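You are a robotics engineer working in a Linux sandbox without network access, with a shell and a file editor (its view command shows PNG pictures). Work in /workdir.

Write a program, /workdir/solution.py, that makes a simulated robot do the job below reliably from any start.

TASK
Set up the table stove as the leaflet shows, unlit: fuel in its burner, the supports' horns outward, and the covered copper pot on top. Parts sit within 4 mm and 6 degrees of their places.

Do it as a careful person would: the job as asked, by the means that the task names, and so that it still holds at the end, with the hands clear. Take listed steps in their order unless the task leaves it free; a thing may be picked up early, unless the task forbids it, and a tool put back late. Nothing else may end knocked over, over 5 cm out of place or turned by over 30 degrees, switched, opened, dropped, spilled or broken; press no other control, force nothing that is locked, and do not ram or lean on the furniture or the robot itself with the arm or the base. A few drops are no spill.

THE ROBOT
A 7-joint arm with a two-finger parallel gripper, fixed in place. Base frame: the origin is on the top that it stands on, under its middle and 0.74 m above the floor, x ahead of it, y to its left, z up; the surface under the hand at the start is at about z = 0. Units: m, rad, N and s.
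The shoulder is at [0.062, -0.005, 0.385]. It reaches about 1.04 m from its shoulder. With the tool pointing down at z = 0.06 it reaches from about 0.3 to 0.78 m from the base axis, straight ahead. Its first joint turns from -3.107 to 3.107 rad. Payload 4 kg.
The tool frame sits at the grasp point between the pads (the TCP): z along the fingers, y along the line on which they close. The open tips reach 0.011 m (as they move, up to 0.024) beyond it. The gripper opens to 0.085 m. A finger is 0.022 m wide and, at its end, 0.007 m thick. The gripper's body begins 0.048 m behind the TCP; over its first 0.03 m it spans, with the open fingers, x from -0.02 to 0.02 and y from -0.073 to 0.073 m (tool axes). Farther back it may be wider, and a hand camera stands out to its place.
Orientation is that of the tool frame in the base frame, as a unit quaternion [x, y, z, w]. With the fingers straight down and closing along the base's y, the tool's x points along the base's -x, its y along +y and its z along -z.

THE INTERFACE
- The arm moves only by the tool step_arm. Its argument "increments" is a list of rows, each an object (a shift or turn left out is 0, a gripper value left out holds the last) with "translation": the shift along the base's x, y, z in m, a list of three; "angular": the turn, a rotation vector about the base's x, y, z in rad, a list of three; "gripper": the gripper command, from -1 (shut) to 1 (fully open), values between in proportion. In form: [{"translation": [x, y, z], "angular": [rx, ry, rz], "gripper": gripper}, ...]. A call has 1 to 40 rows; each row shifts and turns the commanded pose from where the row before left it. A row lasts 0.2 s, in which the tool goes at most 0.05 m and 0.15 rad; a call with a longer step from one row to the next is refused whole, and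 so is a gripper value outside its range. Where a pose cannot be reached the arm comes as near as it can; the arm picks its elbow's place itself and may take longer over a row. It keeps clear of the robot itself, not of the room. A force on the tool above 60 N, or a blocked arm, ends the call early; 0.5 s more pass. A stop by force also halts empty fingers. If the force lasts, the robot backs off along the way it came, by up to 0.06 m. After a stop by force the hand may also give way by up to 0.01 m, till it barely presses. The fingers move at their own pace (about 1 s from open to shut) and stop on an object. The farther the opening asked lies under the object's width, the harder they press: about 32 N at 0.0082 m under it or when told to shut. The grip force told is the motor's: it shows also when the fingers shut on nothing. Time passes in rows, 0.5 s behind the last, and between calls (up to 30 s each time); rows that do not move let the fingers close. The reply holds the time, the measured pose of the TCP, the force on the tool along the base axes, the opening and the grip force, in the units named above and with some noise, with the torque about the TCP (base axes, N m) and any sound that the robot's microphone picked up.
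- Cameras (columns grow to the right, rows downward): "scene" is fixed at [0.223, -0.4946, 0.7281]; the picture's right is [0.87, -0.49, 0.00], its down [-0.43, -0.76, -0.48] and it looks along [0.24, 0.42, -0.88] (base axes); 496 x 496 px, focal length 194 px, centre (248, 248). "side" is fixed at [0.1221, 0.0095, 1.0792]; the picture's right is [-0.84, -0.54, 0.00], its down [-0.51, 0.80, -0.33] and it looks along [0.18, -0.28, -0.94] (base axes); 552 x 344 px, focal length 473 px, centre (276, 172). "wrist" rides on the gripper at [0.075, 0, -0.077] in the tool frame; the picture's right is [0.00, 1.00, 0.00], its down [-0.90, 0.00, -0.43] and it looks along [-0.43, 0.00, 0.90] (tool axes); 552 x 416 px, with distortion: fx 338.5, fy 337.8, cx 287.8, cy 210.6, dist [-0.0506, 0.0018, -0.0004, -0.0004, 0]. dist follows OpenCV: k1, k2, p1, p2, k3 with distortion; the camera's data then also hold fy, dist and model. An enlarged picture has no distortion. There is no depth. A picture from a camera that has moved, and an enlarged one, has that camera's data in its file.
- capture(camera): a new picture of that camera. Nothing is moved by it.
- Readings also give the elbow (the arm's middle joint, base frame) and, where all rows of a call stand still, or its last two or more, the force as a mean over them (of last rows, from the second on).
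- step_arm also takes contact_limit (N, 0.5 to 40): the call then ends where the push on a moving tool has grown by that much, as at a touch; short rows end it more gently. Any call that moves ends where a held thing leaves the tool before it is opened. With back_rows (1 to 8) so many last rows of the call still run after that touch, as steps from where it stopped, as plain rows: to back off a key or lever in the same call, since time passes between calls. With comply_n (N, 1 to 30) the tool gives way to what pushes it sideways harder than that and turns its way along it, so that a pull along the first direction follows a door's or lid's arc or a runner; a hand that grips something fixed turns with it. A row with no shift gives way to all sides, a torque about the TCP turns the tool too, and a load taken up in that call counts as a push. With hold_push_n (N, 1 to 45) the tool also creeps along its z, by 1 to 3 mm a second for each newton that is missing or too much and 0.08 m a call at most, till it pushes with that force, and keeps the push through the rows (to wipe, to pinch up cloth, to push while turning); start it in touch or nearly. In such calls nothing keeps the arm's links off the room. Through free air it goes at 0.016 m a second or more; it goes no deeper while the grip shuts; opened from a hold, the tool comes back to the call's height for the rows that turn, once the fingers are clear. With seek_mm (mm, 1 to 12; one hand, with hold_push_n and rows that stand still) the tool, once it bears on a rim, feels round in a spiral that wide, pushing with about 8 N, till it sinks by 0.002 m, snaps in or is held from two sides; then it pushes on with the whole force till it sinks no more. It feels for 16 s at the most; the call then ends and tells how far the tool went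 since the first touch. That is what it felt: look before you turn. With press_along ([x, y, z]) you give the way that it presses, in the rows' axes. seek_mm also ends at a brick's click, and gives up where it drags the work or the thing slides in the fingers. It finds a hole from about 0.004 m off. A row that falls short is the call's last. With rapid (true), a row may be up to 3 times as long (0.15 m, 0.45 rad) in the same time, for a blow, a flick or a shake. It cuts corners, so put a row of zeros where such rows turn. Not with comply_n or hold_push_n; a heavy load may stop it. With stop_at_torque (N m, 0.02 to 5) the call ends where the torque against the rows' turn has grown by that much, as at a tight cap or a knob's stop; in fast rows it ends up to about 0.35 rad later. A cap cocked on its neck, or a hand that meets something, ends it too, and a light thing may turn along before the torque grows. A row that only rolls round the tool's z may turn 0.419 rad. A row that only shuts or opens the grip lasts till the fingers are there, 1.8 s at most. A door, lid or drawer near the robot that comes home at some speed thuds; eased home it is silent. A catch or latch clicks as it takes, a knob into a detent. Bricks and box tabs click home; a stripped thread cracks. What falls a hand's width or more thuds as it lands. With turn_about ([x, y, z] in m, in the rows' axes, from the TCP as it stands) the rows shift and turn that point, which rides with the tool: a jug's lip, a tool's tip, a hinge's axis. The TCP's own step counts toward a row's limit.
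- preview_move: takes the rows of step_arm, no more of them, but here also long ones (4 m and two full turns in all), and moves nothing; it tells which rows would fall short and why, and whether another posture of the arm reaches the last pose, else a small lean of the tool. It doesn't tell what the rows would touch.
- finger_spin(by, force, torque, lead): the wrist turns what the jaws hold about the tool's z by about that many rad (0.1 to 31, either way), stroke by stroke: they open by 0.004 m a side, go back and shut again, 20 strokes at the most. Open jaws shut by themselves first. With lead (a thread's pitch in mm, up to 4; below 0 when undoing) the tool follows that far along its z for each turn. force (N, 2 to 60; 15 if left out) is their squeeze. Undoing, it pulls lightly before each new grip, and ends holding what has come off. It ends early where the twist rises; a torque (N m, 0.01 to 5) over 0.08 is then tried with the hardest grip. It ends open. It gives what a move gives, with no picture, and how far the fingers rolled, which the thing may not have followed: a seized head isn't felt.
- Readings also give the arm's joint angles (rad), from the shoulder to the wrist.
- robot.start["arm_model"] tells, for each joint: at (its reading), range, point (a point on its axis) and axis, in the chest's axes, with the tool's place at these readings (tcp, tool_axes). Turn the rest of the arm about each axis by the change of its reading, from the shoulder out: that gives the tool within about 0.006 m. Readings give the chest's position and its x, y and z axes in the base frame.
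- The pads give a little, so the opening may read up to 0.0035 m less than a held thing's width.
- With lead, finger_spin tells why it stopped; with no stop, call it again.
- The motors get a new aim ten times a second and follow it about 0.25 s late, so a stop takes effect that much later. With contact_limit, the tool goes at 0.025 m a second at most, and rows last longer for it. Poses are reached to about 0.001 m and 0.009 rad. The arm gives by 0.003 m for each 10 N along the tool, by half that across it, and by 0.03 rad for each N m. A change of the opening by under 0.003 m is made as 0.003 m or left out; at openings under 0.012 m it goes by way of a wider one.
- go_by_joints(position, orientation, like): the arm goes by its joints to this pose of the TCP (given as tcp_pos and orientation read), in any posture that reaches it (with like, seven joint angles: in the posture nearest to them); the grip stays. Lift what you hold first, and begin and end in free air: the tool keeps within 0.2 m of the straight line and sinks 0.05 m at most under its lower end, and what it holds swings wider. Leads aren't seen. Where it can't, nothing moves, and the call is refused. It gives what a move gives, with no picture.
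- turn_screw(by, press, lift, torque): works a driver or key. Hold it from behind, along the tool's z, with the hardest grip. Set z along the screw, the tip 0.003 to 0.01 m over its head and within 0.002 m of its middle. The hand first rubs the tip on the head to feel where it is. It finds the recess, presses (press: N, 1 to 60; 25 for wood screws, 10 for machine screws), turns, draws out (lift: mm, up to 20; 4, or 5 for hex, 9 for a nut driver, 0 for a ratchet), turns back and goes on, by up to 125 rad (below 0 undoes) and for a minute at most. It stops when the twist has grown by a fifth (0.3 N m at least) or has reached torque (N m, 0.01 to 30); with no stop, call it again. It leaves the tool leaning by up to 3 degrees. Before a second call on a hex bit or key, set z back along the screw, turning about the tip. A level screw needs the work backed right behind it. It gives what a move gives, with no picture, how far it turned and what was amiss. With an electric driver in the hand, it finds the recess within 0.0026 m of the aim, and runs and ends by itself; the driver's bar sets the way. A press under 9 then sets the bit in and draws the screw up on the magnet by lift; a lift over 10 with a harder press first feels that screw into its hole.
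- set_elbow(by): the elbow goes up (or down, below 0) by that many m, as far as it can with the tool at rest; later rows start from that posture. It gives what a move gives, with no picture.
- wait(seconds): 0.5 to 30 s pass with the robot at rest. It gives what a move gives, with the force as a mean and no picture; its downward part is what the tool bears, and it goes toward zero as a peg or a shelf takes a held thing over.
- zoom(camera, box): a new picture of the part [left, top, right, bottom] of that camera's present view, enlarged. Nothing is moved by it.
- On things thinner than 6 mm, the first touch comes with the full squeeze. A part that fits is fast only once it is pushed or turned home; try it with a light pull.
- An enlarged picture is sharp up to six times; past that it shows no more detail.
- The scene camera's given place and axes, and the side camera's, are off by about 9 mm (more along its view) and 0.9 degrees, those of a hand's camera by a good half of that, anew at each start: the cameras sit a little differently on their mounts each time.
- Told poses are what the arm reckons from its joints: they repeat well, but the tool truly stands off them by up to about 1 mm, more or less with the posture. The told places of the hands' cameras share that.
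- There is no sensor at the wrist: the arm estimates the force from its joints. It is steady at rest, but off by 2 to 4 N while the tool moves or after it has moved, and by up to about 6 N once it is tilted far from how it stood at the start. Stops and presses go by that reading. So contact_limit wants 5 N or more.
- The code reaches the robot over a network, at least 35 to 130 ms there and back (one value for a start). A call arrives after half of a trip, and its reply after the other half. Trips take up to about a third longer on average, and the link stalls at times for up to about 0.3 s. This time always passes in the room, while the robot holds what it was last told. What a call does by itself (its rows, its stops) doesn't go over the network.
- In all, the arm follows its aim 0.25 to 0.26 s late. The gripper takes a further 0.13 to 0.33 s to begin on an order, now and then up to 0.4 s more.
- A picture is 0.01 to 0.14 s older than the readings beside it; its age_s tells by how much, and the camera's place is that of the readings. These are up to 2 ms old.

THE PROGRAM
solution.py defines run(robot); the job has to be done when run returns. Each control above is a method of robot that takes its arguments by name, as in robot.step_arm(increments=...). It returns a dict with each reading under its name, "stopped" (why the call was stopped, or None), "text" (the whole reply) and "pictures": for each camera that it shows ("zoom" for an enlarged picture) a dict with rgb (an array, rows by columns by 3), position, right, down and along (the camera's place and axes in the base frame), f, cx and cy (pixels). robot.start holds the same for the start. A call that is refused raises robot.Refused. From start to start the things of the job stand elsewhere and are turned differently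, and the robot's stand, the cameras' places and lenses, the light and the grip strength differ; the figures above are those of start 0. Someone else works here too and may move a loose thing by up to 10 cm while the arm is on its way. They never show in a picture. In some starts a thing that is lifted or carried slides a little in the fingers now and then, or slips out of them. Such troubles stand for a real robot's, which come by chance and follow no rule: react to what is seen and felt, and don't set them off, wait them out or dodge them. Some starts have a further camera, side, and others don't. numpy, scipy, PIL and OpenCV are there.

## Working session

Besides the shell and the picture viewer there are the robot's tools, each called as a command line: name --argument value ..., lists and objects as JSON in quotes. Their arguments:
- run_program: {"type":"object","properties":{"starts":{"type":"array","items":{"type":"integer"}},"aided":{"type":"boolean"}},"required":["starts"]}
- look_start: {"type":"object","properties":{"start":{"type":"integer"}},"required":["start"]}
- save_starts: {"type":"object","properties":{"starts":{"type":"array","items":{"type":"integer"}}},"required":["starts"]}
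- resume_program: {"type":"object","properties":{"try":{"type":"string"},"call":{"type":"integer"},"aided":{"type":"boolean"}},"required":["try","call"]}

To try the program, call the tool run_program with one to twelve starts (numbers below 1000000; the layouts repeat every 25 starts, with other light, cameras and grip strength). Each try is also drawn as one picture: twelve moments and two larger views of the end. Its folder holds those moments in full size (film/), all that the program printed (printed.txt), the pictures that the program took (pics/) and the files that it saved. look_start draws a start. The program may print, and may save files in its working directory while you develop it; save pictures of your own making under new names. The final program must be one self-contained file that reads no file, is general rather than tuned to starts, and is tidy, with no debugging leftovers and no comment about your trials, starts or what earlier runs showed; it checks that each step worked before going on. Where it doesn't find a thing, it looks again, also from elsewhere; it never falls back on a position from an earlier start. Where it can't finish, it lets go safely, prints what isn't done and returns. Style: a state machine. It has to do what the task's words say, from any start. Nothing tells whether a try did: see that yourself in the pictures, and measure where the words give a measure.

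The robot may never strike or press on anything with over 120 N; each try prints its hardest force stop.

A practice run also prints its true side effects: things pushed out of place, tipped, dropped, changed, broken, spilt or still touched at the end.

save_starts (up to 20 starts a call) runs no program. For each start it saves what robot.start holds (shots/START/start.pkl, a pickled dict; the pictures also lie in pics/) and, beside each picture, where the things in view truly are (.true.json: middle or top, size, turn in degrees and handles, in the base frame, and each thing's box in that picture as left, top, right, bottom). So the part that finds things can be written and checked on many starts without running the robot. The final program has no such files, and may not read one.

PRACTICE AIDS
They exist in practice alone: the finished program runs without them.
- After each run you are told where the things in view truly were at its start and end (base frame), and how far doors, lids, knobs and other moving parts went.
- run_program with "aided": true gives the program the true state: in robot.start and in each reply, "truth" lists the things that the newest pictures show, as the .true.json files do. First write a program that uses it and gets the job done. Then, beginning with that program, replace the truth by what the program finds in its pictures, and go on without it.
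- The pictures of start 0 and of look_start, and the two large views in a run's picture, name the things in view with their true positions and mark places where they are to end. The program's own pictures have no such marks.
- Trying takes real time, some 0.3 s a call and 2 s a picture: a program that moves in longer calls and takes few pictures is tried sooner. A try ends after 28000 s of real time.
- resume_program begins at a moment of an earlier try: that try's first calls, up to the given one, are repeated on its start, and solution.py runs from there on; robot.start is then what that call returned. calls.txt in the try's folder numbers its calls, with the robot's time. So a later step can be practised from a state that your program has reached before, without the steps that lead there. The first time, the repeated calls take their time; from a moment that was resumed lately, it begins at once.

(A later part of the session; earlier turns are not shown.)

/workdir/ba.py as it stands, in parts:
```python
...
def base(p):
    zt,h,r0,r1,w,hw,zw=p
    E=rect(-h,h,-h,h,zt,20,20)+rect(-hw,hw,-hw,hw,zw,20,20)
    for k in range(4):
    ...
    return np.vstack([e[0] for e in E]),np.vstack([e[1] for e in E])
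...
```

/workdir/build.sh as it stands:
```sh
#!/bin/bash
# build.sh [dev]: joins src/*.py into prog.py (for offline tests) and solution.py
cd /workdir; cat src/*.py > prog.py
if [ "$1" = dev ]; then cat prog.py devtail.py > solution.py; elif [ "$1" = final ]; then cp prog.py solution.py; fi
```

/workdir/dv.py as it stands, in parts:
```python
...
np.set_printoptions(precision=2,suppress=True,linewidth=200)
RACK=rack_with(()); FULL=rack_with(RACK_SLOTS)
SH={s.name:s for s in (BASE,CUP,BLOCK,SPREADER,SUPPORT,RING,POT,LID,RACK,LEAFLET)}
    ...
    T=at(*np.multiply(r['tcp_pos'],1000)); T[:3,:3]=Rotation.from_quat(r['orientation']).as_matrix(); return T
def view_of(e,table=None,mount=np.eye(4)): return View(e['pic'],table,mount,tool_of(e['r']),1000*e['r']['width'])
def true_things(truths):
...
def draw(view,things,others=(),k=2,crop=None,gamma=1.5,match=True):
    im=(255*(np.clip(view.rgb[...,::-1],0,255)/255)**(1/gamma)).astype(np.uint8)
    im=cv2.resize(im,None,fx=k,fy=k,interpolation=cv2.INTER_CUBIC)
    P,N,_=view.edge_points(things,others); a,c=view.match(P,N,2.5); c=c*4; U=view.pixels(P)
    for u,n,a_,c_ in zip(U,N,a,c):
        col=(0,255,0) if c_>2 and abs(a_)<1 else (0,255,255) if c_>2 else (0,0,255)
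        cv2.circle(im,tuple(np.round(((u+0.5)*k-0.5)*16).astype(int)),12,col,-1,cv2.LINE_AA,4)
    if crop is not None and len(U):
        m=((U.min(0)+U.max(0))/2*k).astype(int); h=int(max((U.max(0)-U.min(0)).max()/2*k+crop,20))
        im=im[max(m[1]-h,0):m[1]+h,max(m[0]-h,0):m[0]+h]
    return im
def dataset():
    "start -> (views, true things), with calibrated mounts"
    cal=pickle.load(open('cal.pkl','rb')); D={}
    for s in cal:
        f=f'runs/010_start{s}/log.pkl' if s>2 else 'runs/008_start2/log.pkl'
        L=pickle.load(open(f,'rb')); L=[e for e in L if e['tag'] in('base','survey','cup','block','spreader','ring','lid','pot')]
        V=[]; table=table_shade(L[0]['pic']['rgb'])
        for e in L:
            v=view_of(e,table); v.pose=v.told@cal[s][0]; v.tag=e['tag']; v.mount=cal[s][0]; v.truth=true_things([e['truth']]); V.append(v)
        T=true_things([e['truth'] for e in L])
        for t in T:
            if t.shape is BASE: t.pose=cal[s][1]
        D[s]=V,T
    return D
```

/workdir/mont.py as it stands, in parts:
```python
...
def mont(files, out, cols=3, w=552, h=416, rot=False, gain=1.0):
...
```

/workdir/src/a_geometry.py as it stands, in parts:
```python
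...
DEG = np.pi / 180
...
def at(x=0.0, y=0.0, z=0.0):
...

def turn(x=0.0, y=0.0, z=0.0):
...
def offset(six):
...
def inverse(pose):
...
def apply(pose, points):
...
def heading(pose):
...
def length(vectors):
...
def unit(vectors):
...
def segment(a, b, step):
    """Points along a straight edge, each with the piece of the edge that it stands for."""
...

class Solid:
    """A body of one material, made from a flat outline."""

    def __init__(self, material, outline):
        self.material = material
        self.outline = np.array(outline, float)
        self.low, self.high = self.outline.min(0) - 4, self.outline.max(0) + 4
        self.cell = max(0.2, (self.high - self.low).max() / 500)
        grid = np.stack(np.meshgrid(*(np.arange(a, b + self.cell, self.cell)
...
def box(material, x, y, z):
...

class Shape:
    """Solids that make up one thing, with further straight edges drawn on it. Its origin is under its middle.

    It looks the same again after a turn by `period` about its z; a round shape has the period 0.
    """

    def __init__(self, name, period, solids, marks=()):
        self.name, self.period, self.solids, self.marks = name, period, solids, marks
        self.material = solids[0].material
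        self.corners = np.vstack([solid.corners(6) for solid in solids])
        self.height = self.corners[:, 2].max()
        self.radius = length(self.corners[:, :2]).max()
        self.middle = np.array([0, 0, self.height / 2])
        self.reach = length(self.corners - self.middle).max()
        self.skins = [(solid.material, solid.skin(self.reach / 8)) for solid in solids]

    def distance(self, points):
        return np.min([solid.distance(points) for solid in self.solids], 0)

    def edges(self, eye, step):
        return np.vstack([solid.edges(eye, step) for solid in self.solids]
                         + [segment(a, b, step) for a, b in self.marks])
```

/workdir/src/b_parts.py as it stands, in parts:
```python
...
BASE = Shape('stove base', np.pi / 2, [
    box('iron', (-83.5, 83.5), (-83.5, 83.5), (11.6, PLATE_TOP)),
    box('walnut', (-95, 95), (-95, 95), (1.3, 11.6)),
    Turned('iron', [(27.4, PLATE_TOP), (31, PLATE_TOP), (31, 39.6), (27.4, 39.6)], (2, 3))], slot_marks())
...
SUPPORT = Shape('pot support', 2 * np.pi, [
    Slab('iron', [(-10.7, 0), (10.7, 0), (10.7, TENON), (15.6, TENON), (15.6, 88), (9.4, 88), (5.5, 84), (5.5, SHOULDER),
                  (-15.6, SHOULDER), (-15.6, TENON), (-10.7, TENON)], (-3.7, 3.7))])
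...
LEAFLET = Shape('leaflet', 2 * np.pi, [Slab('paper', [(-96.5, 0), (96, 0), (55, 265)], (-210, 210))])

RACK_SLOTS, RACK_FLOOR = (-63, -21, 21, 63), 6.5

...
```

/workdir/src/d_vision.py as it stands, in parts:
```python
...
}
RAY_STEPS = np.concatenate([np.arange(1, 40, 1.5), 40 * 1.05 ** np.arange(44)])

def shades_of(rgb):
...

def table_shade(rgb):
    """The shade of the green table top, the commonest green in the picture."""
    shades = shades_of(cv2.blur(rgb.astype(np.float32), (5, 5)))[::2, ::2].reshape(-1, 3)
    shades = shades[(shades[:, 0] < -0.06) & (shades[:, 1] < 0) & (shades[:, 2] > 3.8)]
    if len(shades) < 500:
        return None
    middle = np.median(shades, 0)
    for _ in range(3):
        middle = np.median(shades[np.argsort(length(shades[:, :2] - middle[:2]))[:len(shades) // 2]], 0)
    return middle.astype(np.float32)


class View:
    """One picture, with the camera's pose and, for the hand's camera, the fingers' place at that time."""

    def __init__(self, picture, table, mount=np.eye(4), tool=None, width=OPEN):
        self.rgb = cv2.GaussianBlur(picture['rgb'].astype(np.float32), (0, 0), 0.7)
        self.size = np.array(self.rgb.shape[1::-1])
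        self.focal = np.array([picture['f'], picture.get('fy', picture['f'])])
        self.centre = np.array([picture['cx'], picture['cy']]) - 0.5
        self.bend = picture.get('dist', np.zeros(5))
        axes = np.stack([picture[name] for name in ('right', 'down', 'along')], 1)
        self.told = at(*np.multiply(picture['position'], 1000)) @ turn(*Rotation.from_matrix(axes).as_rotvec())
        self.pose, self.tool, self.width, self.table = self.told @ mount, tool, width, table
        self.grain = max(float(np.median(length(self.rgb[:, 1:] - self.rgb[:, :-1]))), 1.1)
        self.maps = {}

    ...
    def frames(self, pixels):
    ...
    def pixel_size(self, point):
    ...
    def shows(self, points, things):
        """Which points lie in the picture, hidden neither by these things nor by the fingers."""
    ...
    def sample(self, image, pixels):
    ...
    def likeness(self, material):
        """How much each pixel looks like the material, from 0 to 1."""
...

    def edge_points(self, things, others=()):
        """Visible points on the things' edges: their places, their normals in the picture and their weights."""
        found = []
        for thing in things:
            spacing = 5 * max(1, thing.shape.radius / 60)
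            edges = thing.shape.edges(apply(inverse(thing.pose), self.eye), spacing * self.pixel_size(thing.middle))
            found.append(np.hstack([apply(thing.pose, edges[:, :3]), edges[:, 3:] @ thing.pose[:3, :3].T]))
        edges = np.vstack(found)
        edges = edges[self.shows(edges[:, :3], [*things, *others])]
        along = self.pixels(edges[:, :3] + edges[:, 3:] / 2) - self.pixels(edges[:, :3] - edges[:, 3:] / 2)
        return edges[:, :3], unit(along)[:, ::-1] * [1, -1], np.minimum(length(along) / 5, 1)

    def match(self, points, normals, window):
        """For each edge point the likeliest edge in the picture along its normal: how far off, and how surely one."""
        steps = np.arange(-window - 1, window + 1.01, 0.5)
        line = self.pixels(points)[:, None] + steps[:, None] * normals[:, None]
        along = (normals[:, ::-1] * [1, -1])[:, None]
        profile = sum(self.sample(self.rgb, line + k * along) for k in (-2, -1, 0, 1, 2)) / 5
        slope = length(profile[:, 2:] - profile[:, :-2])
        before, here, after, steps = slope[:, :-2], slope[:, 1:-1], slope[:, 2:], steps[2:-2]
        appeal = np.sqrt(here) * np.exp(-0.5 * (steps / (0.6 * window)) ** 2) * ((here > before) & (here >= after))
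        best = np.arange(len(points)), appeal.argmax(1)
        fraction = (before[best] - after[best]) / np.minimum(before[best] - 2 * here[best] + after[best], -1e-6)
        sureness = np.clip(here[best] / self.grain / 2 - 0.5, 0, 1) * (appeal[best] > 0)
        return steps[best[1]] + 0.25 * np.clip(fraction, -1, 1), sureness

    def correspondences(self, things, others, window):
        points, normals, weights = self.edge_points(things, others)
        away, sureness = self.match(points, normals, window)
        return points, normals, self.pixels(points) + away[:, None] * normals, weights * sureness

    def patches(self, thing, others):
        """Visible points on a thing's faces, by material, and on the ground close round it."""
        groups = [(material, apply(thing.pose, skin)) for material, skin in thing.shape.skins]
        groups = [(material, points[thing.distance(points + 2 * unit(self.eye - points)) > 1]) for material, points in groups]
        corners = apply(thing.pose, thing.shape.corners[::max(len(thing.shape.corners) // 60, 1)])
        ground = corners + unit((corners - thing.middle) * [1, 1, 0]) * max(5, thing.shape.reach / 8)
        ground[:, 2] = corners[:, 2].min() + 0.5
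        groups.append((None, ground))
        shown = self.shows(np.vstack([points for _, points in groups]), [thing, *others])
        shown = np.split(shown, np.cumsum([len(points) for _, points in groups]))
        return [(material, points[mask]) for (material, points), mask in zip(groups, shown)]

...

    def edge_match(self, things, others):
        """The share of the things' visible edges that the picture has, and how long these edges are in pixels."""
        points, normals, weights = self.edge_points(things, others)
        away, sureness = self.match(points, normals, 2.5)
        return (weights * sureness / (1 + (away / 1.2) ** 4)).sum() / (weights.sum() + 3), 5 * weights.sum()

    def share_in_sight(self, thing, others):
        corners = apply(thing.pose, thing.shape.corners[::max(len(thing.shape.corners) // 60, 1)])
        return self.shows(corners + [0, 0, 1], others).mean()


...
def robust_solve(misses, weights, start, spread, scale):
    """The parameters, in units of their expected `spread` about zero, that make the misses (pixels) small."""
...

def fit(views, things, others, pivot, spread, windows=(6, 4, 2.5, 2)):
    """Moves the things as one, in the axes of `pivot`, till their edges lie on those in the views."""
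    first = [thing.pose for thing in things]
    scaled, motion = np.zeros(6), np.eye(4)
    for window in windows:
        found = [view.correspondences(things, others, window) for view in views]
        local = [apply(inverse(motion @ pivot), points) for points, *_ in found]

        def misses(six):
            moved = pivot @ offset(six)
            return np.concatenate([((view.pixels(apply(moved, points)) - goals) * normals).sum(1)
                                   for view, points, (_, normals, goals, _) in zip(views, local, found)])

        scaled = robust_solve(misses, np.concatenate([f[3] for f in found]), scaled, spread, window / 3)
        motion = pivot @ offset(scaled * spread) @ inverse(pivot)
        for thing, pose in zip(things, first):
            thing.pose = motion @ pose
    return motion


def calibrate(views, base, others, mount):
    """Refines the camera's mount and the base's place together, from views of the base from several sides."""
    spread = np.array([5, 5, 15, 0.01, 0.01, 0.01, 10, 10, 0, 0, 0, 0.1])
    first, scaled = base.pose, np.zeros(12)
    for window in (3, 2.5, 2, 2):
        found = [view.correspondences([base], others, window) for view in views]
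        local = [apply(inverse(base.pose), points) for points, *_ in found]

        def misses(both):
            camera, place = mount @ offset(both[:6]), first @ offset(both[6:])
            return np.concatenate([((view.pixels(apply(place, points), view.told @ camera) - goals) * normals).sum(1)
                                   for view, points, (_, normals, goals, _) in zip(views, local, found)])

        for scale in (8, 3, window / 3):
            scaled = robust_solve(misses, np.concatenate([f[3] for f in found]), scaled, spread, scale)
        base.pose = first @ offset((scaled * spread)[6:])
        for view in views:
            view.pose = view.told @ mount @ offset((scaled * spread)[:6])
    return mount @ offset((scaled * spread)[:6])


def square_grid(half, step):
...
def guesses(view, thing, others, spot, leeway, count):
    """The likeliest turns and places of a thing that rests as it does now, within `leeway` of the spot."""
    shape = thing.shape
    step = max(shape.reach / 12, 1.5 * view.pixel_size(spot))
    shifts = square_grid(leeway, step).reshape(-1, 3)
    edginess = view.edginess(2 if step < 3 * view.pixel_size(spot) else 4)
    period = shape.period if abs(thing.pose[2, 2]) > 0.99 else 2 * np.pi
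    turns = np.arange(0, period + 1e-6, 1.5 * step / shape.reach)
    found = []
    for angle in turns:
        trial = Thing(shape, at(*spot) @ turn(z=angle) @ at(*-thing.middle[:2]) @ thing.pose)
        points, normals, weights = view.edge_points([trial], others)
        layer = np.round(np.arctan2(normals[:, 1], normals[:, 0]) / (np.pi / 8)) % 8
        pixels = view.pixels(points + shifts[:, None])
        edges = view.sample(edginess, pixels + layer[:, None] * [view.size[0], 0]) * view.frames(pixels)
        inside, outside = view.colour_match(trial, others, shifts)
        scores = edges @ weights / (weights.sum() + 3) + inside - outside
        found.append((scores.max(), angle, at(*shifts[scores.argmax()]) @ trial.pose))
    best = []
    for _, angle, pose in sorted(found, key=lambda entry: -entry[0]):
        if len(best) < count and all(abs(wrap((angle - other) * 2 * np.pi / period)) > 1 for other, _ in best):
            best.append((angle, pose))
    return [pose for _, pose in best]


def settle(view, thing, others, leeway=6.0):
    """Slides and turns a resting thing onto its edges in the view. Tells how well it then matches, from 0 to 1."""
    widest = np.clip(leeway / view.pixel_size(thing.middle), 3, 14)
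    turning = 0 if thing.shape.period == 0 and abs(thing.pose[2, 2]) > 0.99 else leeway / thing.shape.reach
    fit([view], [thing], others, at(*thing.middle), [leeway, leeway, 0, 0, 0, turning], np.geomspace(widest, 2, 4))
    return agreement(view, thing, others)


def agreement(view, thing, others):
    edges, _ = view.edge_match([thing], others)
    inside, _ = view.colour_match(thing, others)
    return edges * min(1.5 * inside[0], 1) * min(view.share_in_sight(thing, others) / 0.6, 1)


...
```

```bash
cd /workdir; python3 - <<'E'
s=open('src/a_geometry.py').read()
a=s.index('class Shape')
s=s[:a]+'''class Moved:
    """A solid at another pose."""

    def __init__(self, solid, pose):
        self.solid, self.pose, self.back, self.material = solid, pose, inverse(pose), solid.material

    def distance(self, points):
        return self.solid.distance(apply(self.back, points))

    def skin(self, step):
        return apply(self.pose, self.solid.skin(step))

    def corners(self, step):
        return apply(self.pose, self.solid.corners(step))

    def edges(self, eye, step):
        return carry_edges(self.pose, self.solid.edges(apply(self.back, eye), step))


class Shape:
    """Solids that make up one thing, with further straight edges drawn on it. Its origin is under its middle.

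    It looks the same again after a turn by `period` about its z; a round shape has the period 0.
    """

    def __init__(self, name, period, solids, marks=()):
        self.name, self.period, self.solids, self.marks = name, period, solids, marks
        self.material = solids[0].material
        self.corners = np.vstack([solid.corners(6) for solid in solids])
        self.outline = self.corners[::max(len(self.corners) // 60, 1)]
        self.height = self.corners[:, 2].max()
        self.radius = length(self.corners[:, :2]).max()
        self.middle = np.array([0, 0, self.height / 2])
        self.reach = length(self.corners - self.middle).max()
        self.skins = [(solid.material, solid.skin(self.reach / 8)) for solid in solids]

    def plus(self, other, pose):
        return Shape(self.name, 2 * np.pi, self.solids + [Moved(solid, pose) for solid in other.solids], self.marks)

    def distance(self, points):
        return np.min([solid.distance(points) for solid in self.solids], 0)

    def edges(self, eye, step):
        return np.vstack([solid.edges(eye, step) for solid in self.solids]
                         + [segment(a, b, step) for a, b in self.marks])


class Thing:
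    """A shape and where it is."""

    def __init__(self, shape, pose):
        self.shape, self.pose = shape, pose

    @property
    def middle(self):
        return apply(self.pose, self.shape.middle)

    def distance(self, points):
        return self.shape.distance(apply(inverse(self.pose), points))
'''
s=s.replace('''class Solid:''','''def carry_edges(pose, edges):
    return np.hstack([apply(pose, edges[:, :3]), edges[:, 3:] @ pose[:3, :3].T])


class Solid:''')
open('src/a_geometry.py','w').write(s)
s=open('src/b_parts.py').read()
a=s.index("RACK_SLOTS")
s=s[:a].rstrip()+'''
RACK = Shape('support holder', np.pi, [box('beech', (-30, 30), (-85, 85), (0.7, 22))])
RACK_SLOTS = [at(0, y, 6.5) for y in (-63, -21, 21, 63)]
STAND = Shape('robot stand', 2 * np.pi, [box('iron', (-100, 122), (-122, 222), (0, 102))])
WALL = Shape('wall', 2 * np.pi, [box('paper', (95, 400), (-1500, 1500), (0, 1200))])


def rack_with(slots):
    shape = RACK
    for slot in slots:
        shape = shape.plus(SUPPORT, slot)
    return shape
'''
open('src/b_parts.py','w').write(s)
s=open('src/d_vision.py').read()
s=s.replace("thing.shape.corners[::max(len(thing.shape.corners) // 60, 1)]","thing.shape.outline")
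a=s.index("    def edge_points"); b=s.index("    def match")
s=s[:a]+'''    def edge_points(self, thing, others):
        """Visible points on a thing's edges: their places, their normals in the picture and their weights."""
        step = 5 * max(1, thing.shape.radius / 60) * self.pixel_size(thing.middle)
        edges = carry_edges(thing.pose, thing.shape.edges(apply(inverse(thing.pose), self.eye), step))
        edges = edges[self.shows(edges[:, :3], [thing, *others])]
        along = self.pixels(edges[:, :3] + edges[:, 3:] / 2) - self.pixels(edges[:, :3] - edges[:, 3:] / 2)
        return edges[:, :3], unit(along)[:, ::-1] * [1, -1], np.minimum(length(along) / 5, 1)

'''+s[b:]
s=s.replace("def correspondences(self, things, others, window):\n        points, normals, weights = self.edge_points(things, others)","def correspondences(self, thing, others, window):\n        points, normals, weights = self.edge_points(thing, others)")
a=s.index("    def edge_match"); b=s.index("    def share_in")
s=s[:a]+'''    def edge_match(self, thing, others):
        """The share of a thing's visible edges that the picture has."""
        points, normals, weights = self.edge_points(thing, others)
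        away, sureness = self.match(points, normals, 2.5)
        return (weights * sureness / (1 + (away / 1.2) ** 4)).sum() / (weights.sum() + 3)

'''+s[b:]
a=s.index("def fit("); b=s.index("def calibrate")
s=s[:a]+'''def fit(views, thing, others, pivot, spread, windows=(6, 4, 2.5, 2)):
    """Moves a thing, in the axes of `pivot` and by about `spread`, till its edges lie on those in the views."""
    own, scaled = inverse(pivot) @ thing.pose, np.zeros(6)
    for window in windows:
        found = [view.correspondences(thing, others, window) for view in views]
        local = [apply(own @ inverse(thing.pose), points) for points, *_ in found]

        def misses(six):
            moved = pivot @ offset(six)
            return np.concatenate([((view.pixels(apply(moved, points)) - goals) * normals).sum(1)
                                   for view, points, (_, normals, goals, _) in zip(views, local, found)])

        scaled = robust_solve(misses, np.concatenate([f[3] for f in found]), scaled, spread, window / 3)
        thing.pose = pivot @ offset(scaled * spread) @ own
    return thing


'''+s[b:]
s=s.replace("view.correspondences([base], others","view.correspondences(base, others").replace("view.edge_points([trial], others)","view.edge_points(trial, others)").replace("fit([view], [thing], others","fit([view], thing, others").replace("    edges, _ = view.edge_match([thing], others)\n","").replace("return edges * min(1.5","return view.edge_match(thing, others) * min(1.5")
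s+='''

def detect_leaflet(views, base):
    """The leaflet's board near the base: paper all over its face, and table before it and beside it."""
    foot, top = np.insert(LEAFLET.solids[0].outline[[0, 2]], 1, 0, 1)
    face = [foot + (top - foot) * up + (0, y, 0) for up in (0.03, 0.2, 0.45, 0.7, 0.97) for y in np.linspace(-202, 202, 7)]
    around = [foot + (-10, y, 0) for y in np.linspace(-200, 200, 14)]
    around += [foot + (top - foot) * up + (0, y, 0) for up in np.linspace(0, 0.9, 7) for y in (-220, 220)]
    points, signs = np.array(face + around), np.repeat([1, -1], [len(face), len(around)])
    paperiness = [cv2.blur(view.likeness('paper') - view.likeness('table'), (5, 5)) for view in views]

    def best_of(origin, turns, shifts):
        found = []
        for angle in turns:
            axes, scores = origin @ turn(z=angle), 0
            for view, image in zip(views, paperiness):
                pixels = view.pixels(apply(axes, points + shifts[:, None]))
                scores = scores + (view.sample(image, pixels) * view.frames(pixels)) @ signs
            found.append((scores.max(), axes @ at(*shifts[scores.argmax()])))
        return max(found, key=lambda entry: entry[0])

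    _, pose = best_of(base.pose, np.arange(0, 360, 5) * DEG, square_grid(160, 16).reshape(-1, 3) * [1, 2, 0] + [350, 0, 0])
    score, pose = best_of(pose, np.arange(-8, 9) * DEG, square_grid(32, 4).reshape(-1, 3))
    return Thing(LEAFLET, pose) if score > 20 else None
'''
open('src/d_vision.py','w').write(s)
s=open('dv.py').read()
s=s.replace("RACK=rack_with(()); ","").replace("P,N,_=view.edge_points(things,others);","E=[view.edge_points(t,[o for o in list(things)+list(others) if o is not t]) for t in things]; P=np.vstack([e[0] for e in E]); N=np.vstack([e[1] for e in E]);")
open('dv.py','w').write(s)
E
./build.sh; cat > t.py <<'E'
from dv import *
D=dataset()
for s,(V,T) in D.items():
    if s==2: continue
    t=[x for x in T if x.shape is LEAFLET][0]; b=[x for x in T if x.shape is BASE][0]; t0=time.time()
    f=detect_leaflet(V[1:4],b); d=inverse(t.pose)@f.pose; print(s,d[:2,3],round(heading(d)/DEG,1),(inverse(t.pose)@b.pose)[:2,3],'%.1fs'%(time.time()-t0))
E
time python3 t.py
```

```text
25 [-2.31 -2.07] 0.7 [-240.19  -13.08] 0.6s
26 [ 3.75 60.97] -1.5 [-218.73   22.94] 0.5s
27 [-1.03  1.93] -0.1 [-280.46   93.55] 0.5s
28 [ 1.69 -0.85] -0.2 [-257.57   18.73] 0.5s
29 [-1.89  0.88] -0.1 [-236.51   85.4 ] 0.5s
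30 [1.11 3.15] -0.1 [-232.33   22.86] 0.5s
31 [-0.78 -1.65] -0.0 [-230.29   70.68] 0.5s
32 [-747.63  264.64] 178.2 [-408.88  157.72] 0.5s
33 [ 3.33 -3.23] -0.2 [-216.68   69.74] 0.5s
34 [1.03 1.8 ] 0.1 [-273.51   16.67] 0.5s
35 [-0.04  1.02] -0.2 [-274.46   25.32] 0.5s
36 [-0.  -0.6] 0.2 [-252.26   49.59] 0.5s
real	0m8.085s
user	0m7.726s
sys	0m0.531s
```

```bash
cd /workdir; cat > t.py <<'E'
from dv import *
D=dataset(); ims=[]
for s in (26,32):
    V,T=D[s]; b=[x for x in T if x.shape is BASE][0]; f=detect_leaflet(V[1:4],b)
    for v in V[1:4]:
        v.rgb=np.dstack([v.likeness('paper')*255,v.likeness('table')*160,v.rgb[...,2]]); ims.append(draw(v,[f],k=1,gamma=1))
mont(ims,'v/a.png',3,400,300)
E
time python3 t.py
```

```text
real	0m3.090s
user	0m2.963s
sys	0m0.322s
```

View /workdir/v/a.png

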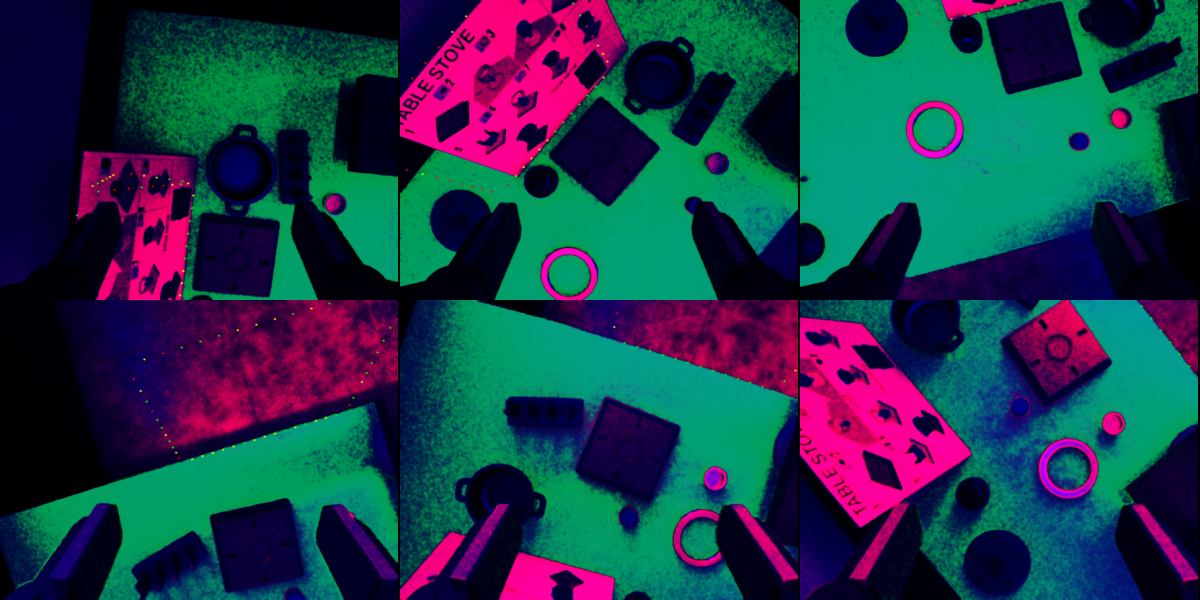

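```bash
cd /workdir; python3 - <<'E'
s=open('src/d_vision.py').read()
a=s.index("def table_shade"); b=s.index("class View")
s=s[:a]+'''def table_shade(rgb, expected):
    """The shade of the green table top in a picture; the expected one where too little of it shows."""
    shades = shades_of(cv2.blur(rgb, (5, 5)))[::3, ::3].reshape(-1, 3)
    shade = np.float32(expected)
    for tolerance in (0.08, 0.06, 0.05):
        near = (length(shades[:, :2] - shade[:2]) < tolerance) & (shades[:, 2] > expected[2] - 1)
        if near.mean() > 0.08:
            shade = np.median(shades[near], 0)
    return shade


'''+s[b:]
s=s.replace("self.pose, self.tool, self.width, self.table = self.told @ mount, tool, width, table","self.pose, self.tool, self.width = self.told @ mount, tool, width\n        self.table = table_shade(self.rgb, table)")
s=s.replace("RAY_STEPS =","TABLE_GREEN = (-0.15, -0.13, 4.8)\nRAY_STEPS =")
a=s.index("    paperiness ="); 
s=s[:a]+'''
    def best_of(origin, turns, shifts, blur):
        images = [cv2.blur(view.likeness('paper') - view.likeness('table'), (blur, blur)) for view in views]
        found = []
        for angle in turns:
            axes, scores = origin @ turn(z=angle), 0
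            for view, image in zip(views, images):
                pixels = view.pixels(apply(axes, points + shifts[:, None]))
                scores = scores + (view.sample(image, pixels) * view.frames(pixels)) @ signs
            scores = scores * (apply(axes, shifts) @ axes[:3, 0] > 400)
            found.append((scores.max(), axes @ at(*shifts[scores.argmax()])))
        return max(found, key=lambda entry: entry[0])

    behind = square_grid(180, 15).reshape(-1, 3) * [1, 2, 0] + [360, 0, 0]
    _, pose = best_of(base.pose, np.arange(0, 360, 5) * DEG, behind, 15)
    _, pose = best_of(pose, np.arange(-8, 9, 2) * DEG, square_grid(40, 4).reshape(-1, 3) * [1, 3, 0], 7)
    score, pose = best_of(pose, np.arange(-2, 3) * DEG, square_grid(12, 3).reshape(-1, 3), 5)
    return Thing(LEAFLET, pose) if score > 20 else None
'''
open('src/d_vision.py','w').write(s)
s=open('dv.py').read()
s=s.replace("table=table_shade(L[0]['pic']['rgb'])","table=view_of(L[0]).table").replace("def view_of(e,table=None","def view_of(e,table=TABLE_GREEN")
open('dv.py','w').write(s)
E
./build.sh; cat > t.py <<'E'
from dv import *
D=dataset()
for s,(V,T) in D.items():
    if s==2: continue
    t=[x for x in T if x.shape is LEAFLET][0]; b=[x for x in T if x.shape is BASE][0]; t0=time.time()
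    f=detect_leaflet(V[1:],b); d=inverse(t.pose)@f.pose; print(s,d[:2,3],round(heading(d)/DEG,1),'%.1fs'%(time.time()-t0),np.array([v.table[2] for v in V]),np.ptp([v.table[:2] for v in V],axis=0))
E
time python3 t.py
```

```text
25 [-3.36  1.97] -0.3 1.8s [4.76 4.47 4.58 4.81 4.52 4.57 4.73 4.54] [0.   0.02]
26 [ 2.02 -0.01] -1.5 1.8s [4.94 4.3  4.71 4.94 4.72 4.96 4.99 4.78] [0.02 0.04]
27 [-0.22  4.98] -0.1 1.8s [4.86 4.88 4.91 4.94 4.93 4.93 4.86 4.92] [0.01 0.01]
28 [1.22 2.91] -0.2 1.8s [4.84 4.87 4.89 4.86 4.86 4.95 4.82 4.74] [0.01 0.01]
29 [-0.42  0.96] -0.1 1.8s [4.84 4.91 4.86 4.8  4.91 4.79 4.76 4.86] [0.02 0.03]
30 [0.35 2.49] -0.1 1.8s [4.71 4.63 4.7  4.92 4.75 4.8  4.82 4.74] [0.01 0.  ]
31 [-1.31  1.64] -0.0 1.8s [4.83 4.67 4.82 4.82 4.78 4.79 4.7  4.73] [0.01 0.01]
32 [-0.82  0.83] -0.8 1.7s [4.79 4.73 4.77 4.9  4.8  4.94 4.88 4.87] [0.04 0.04]
33 [ 0.6  -2.85] 0.8 1.7s [4.97 4.87 4.9  4.87 4.89 4.82 4.78 4.86] [0.01 0.02]
34 [-0.2 -2.2] 0.1 1.7s [4.8  4.62 4.73 4.86 4.71 4.8  4.82 4.79] [0.01 0.01]
35 [-0.08 -0.91] -0.2 1.7s [4.71 4.76 4.67 4.85 4.67 4.76 4.66 4.71] [0.01 0.01]
36 [-2.15  2.42] 0.2 1.7s [4.79 4.79 4.85 4.88 4.84 4.8  4.67 4.72] [0.01 0.01]
real	0m23.659s
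user	0m23.155s
sys	0m0.704s
```

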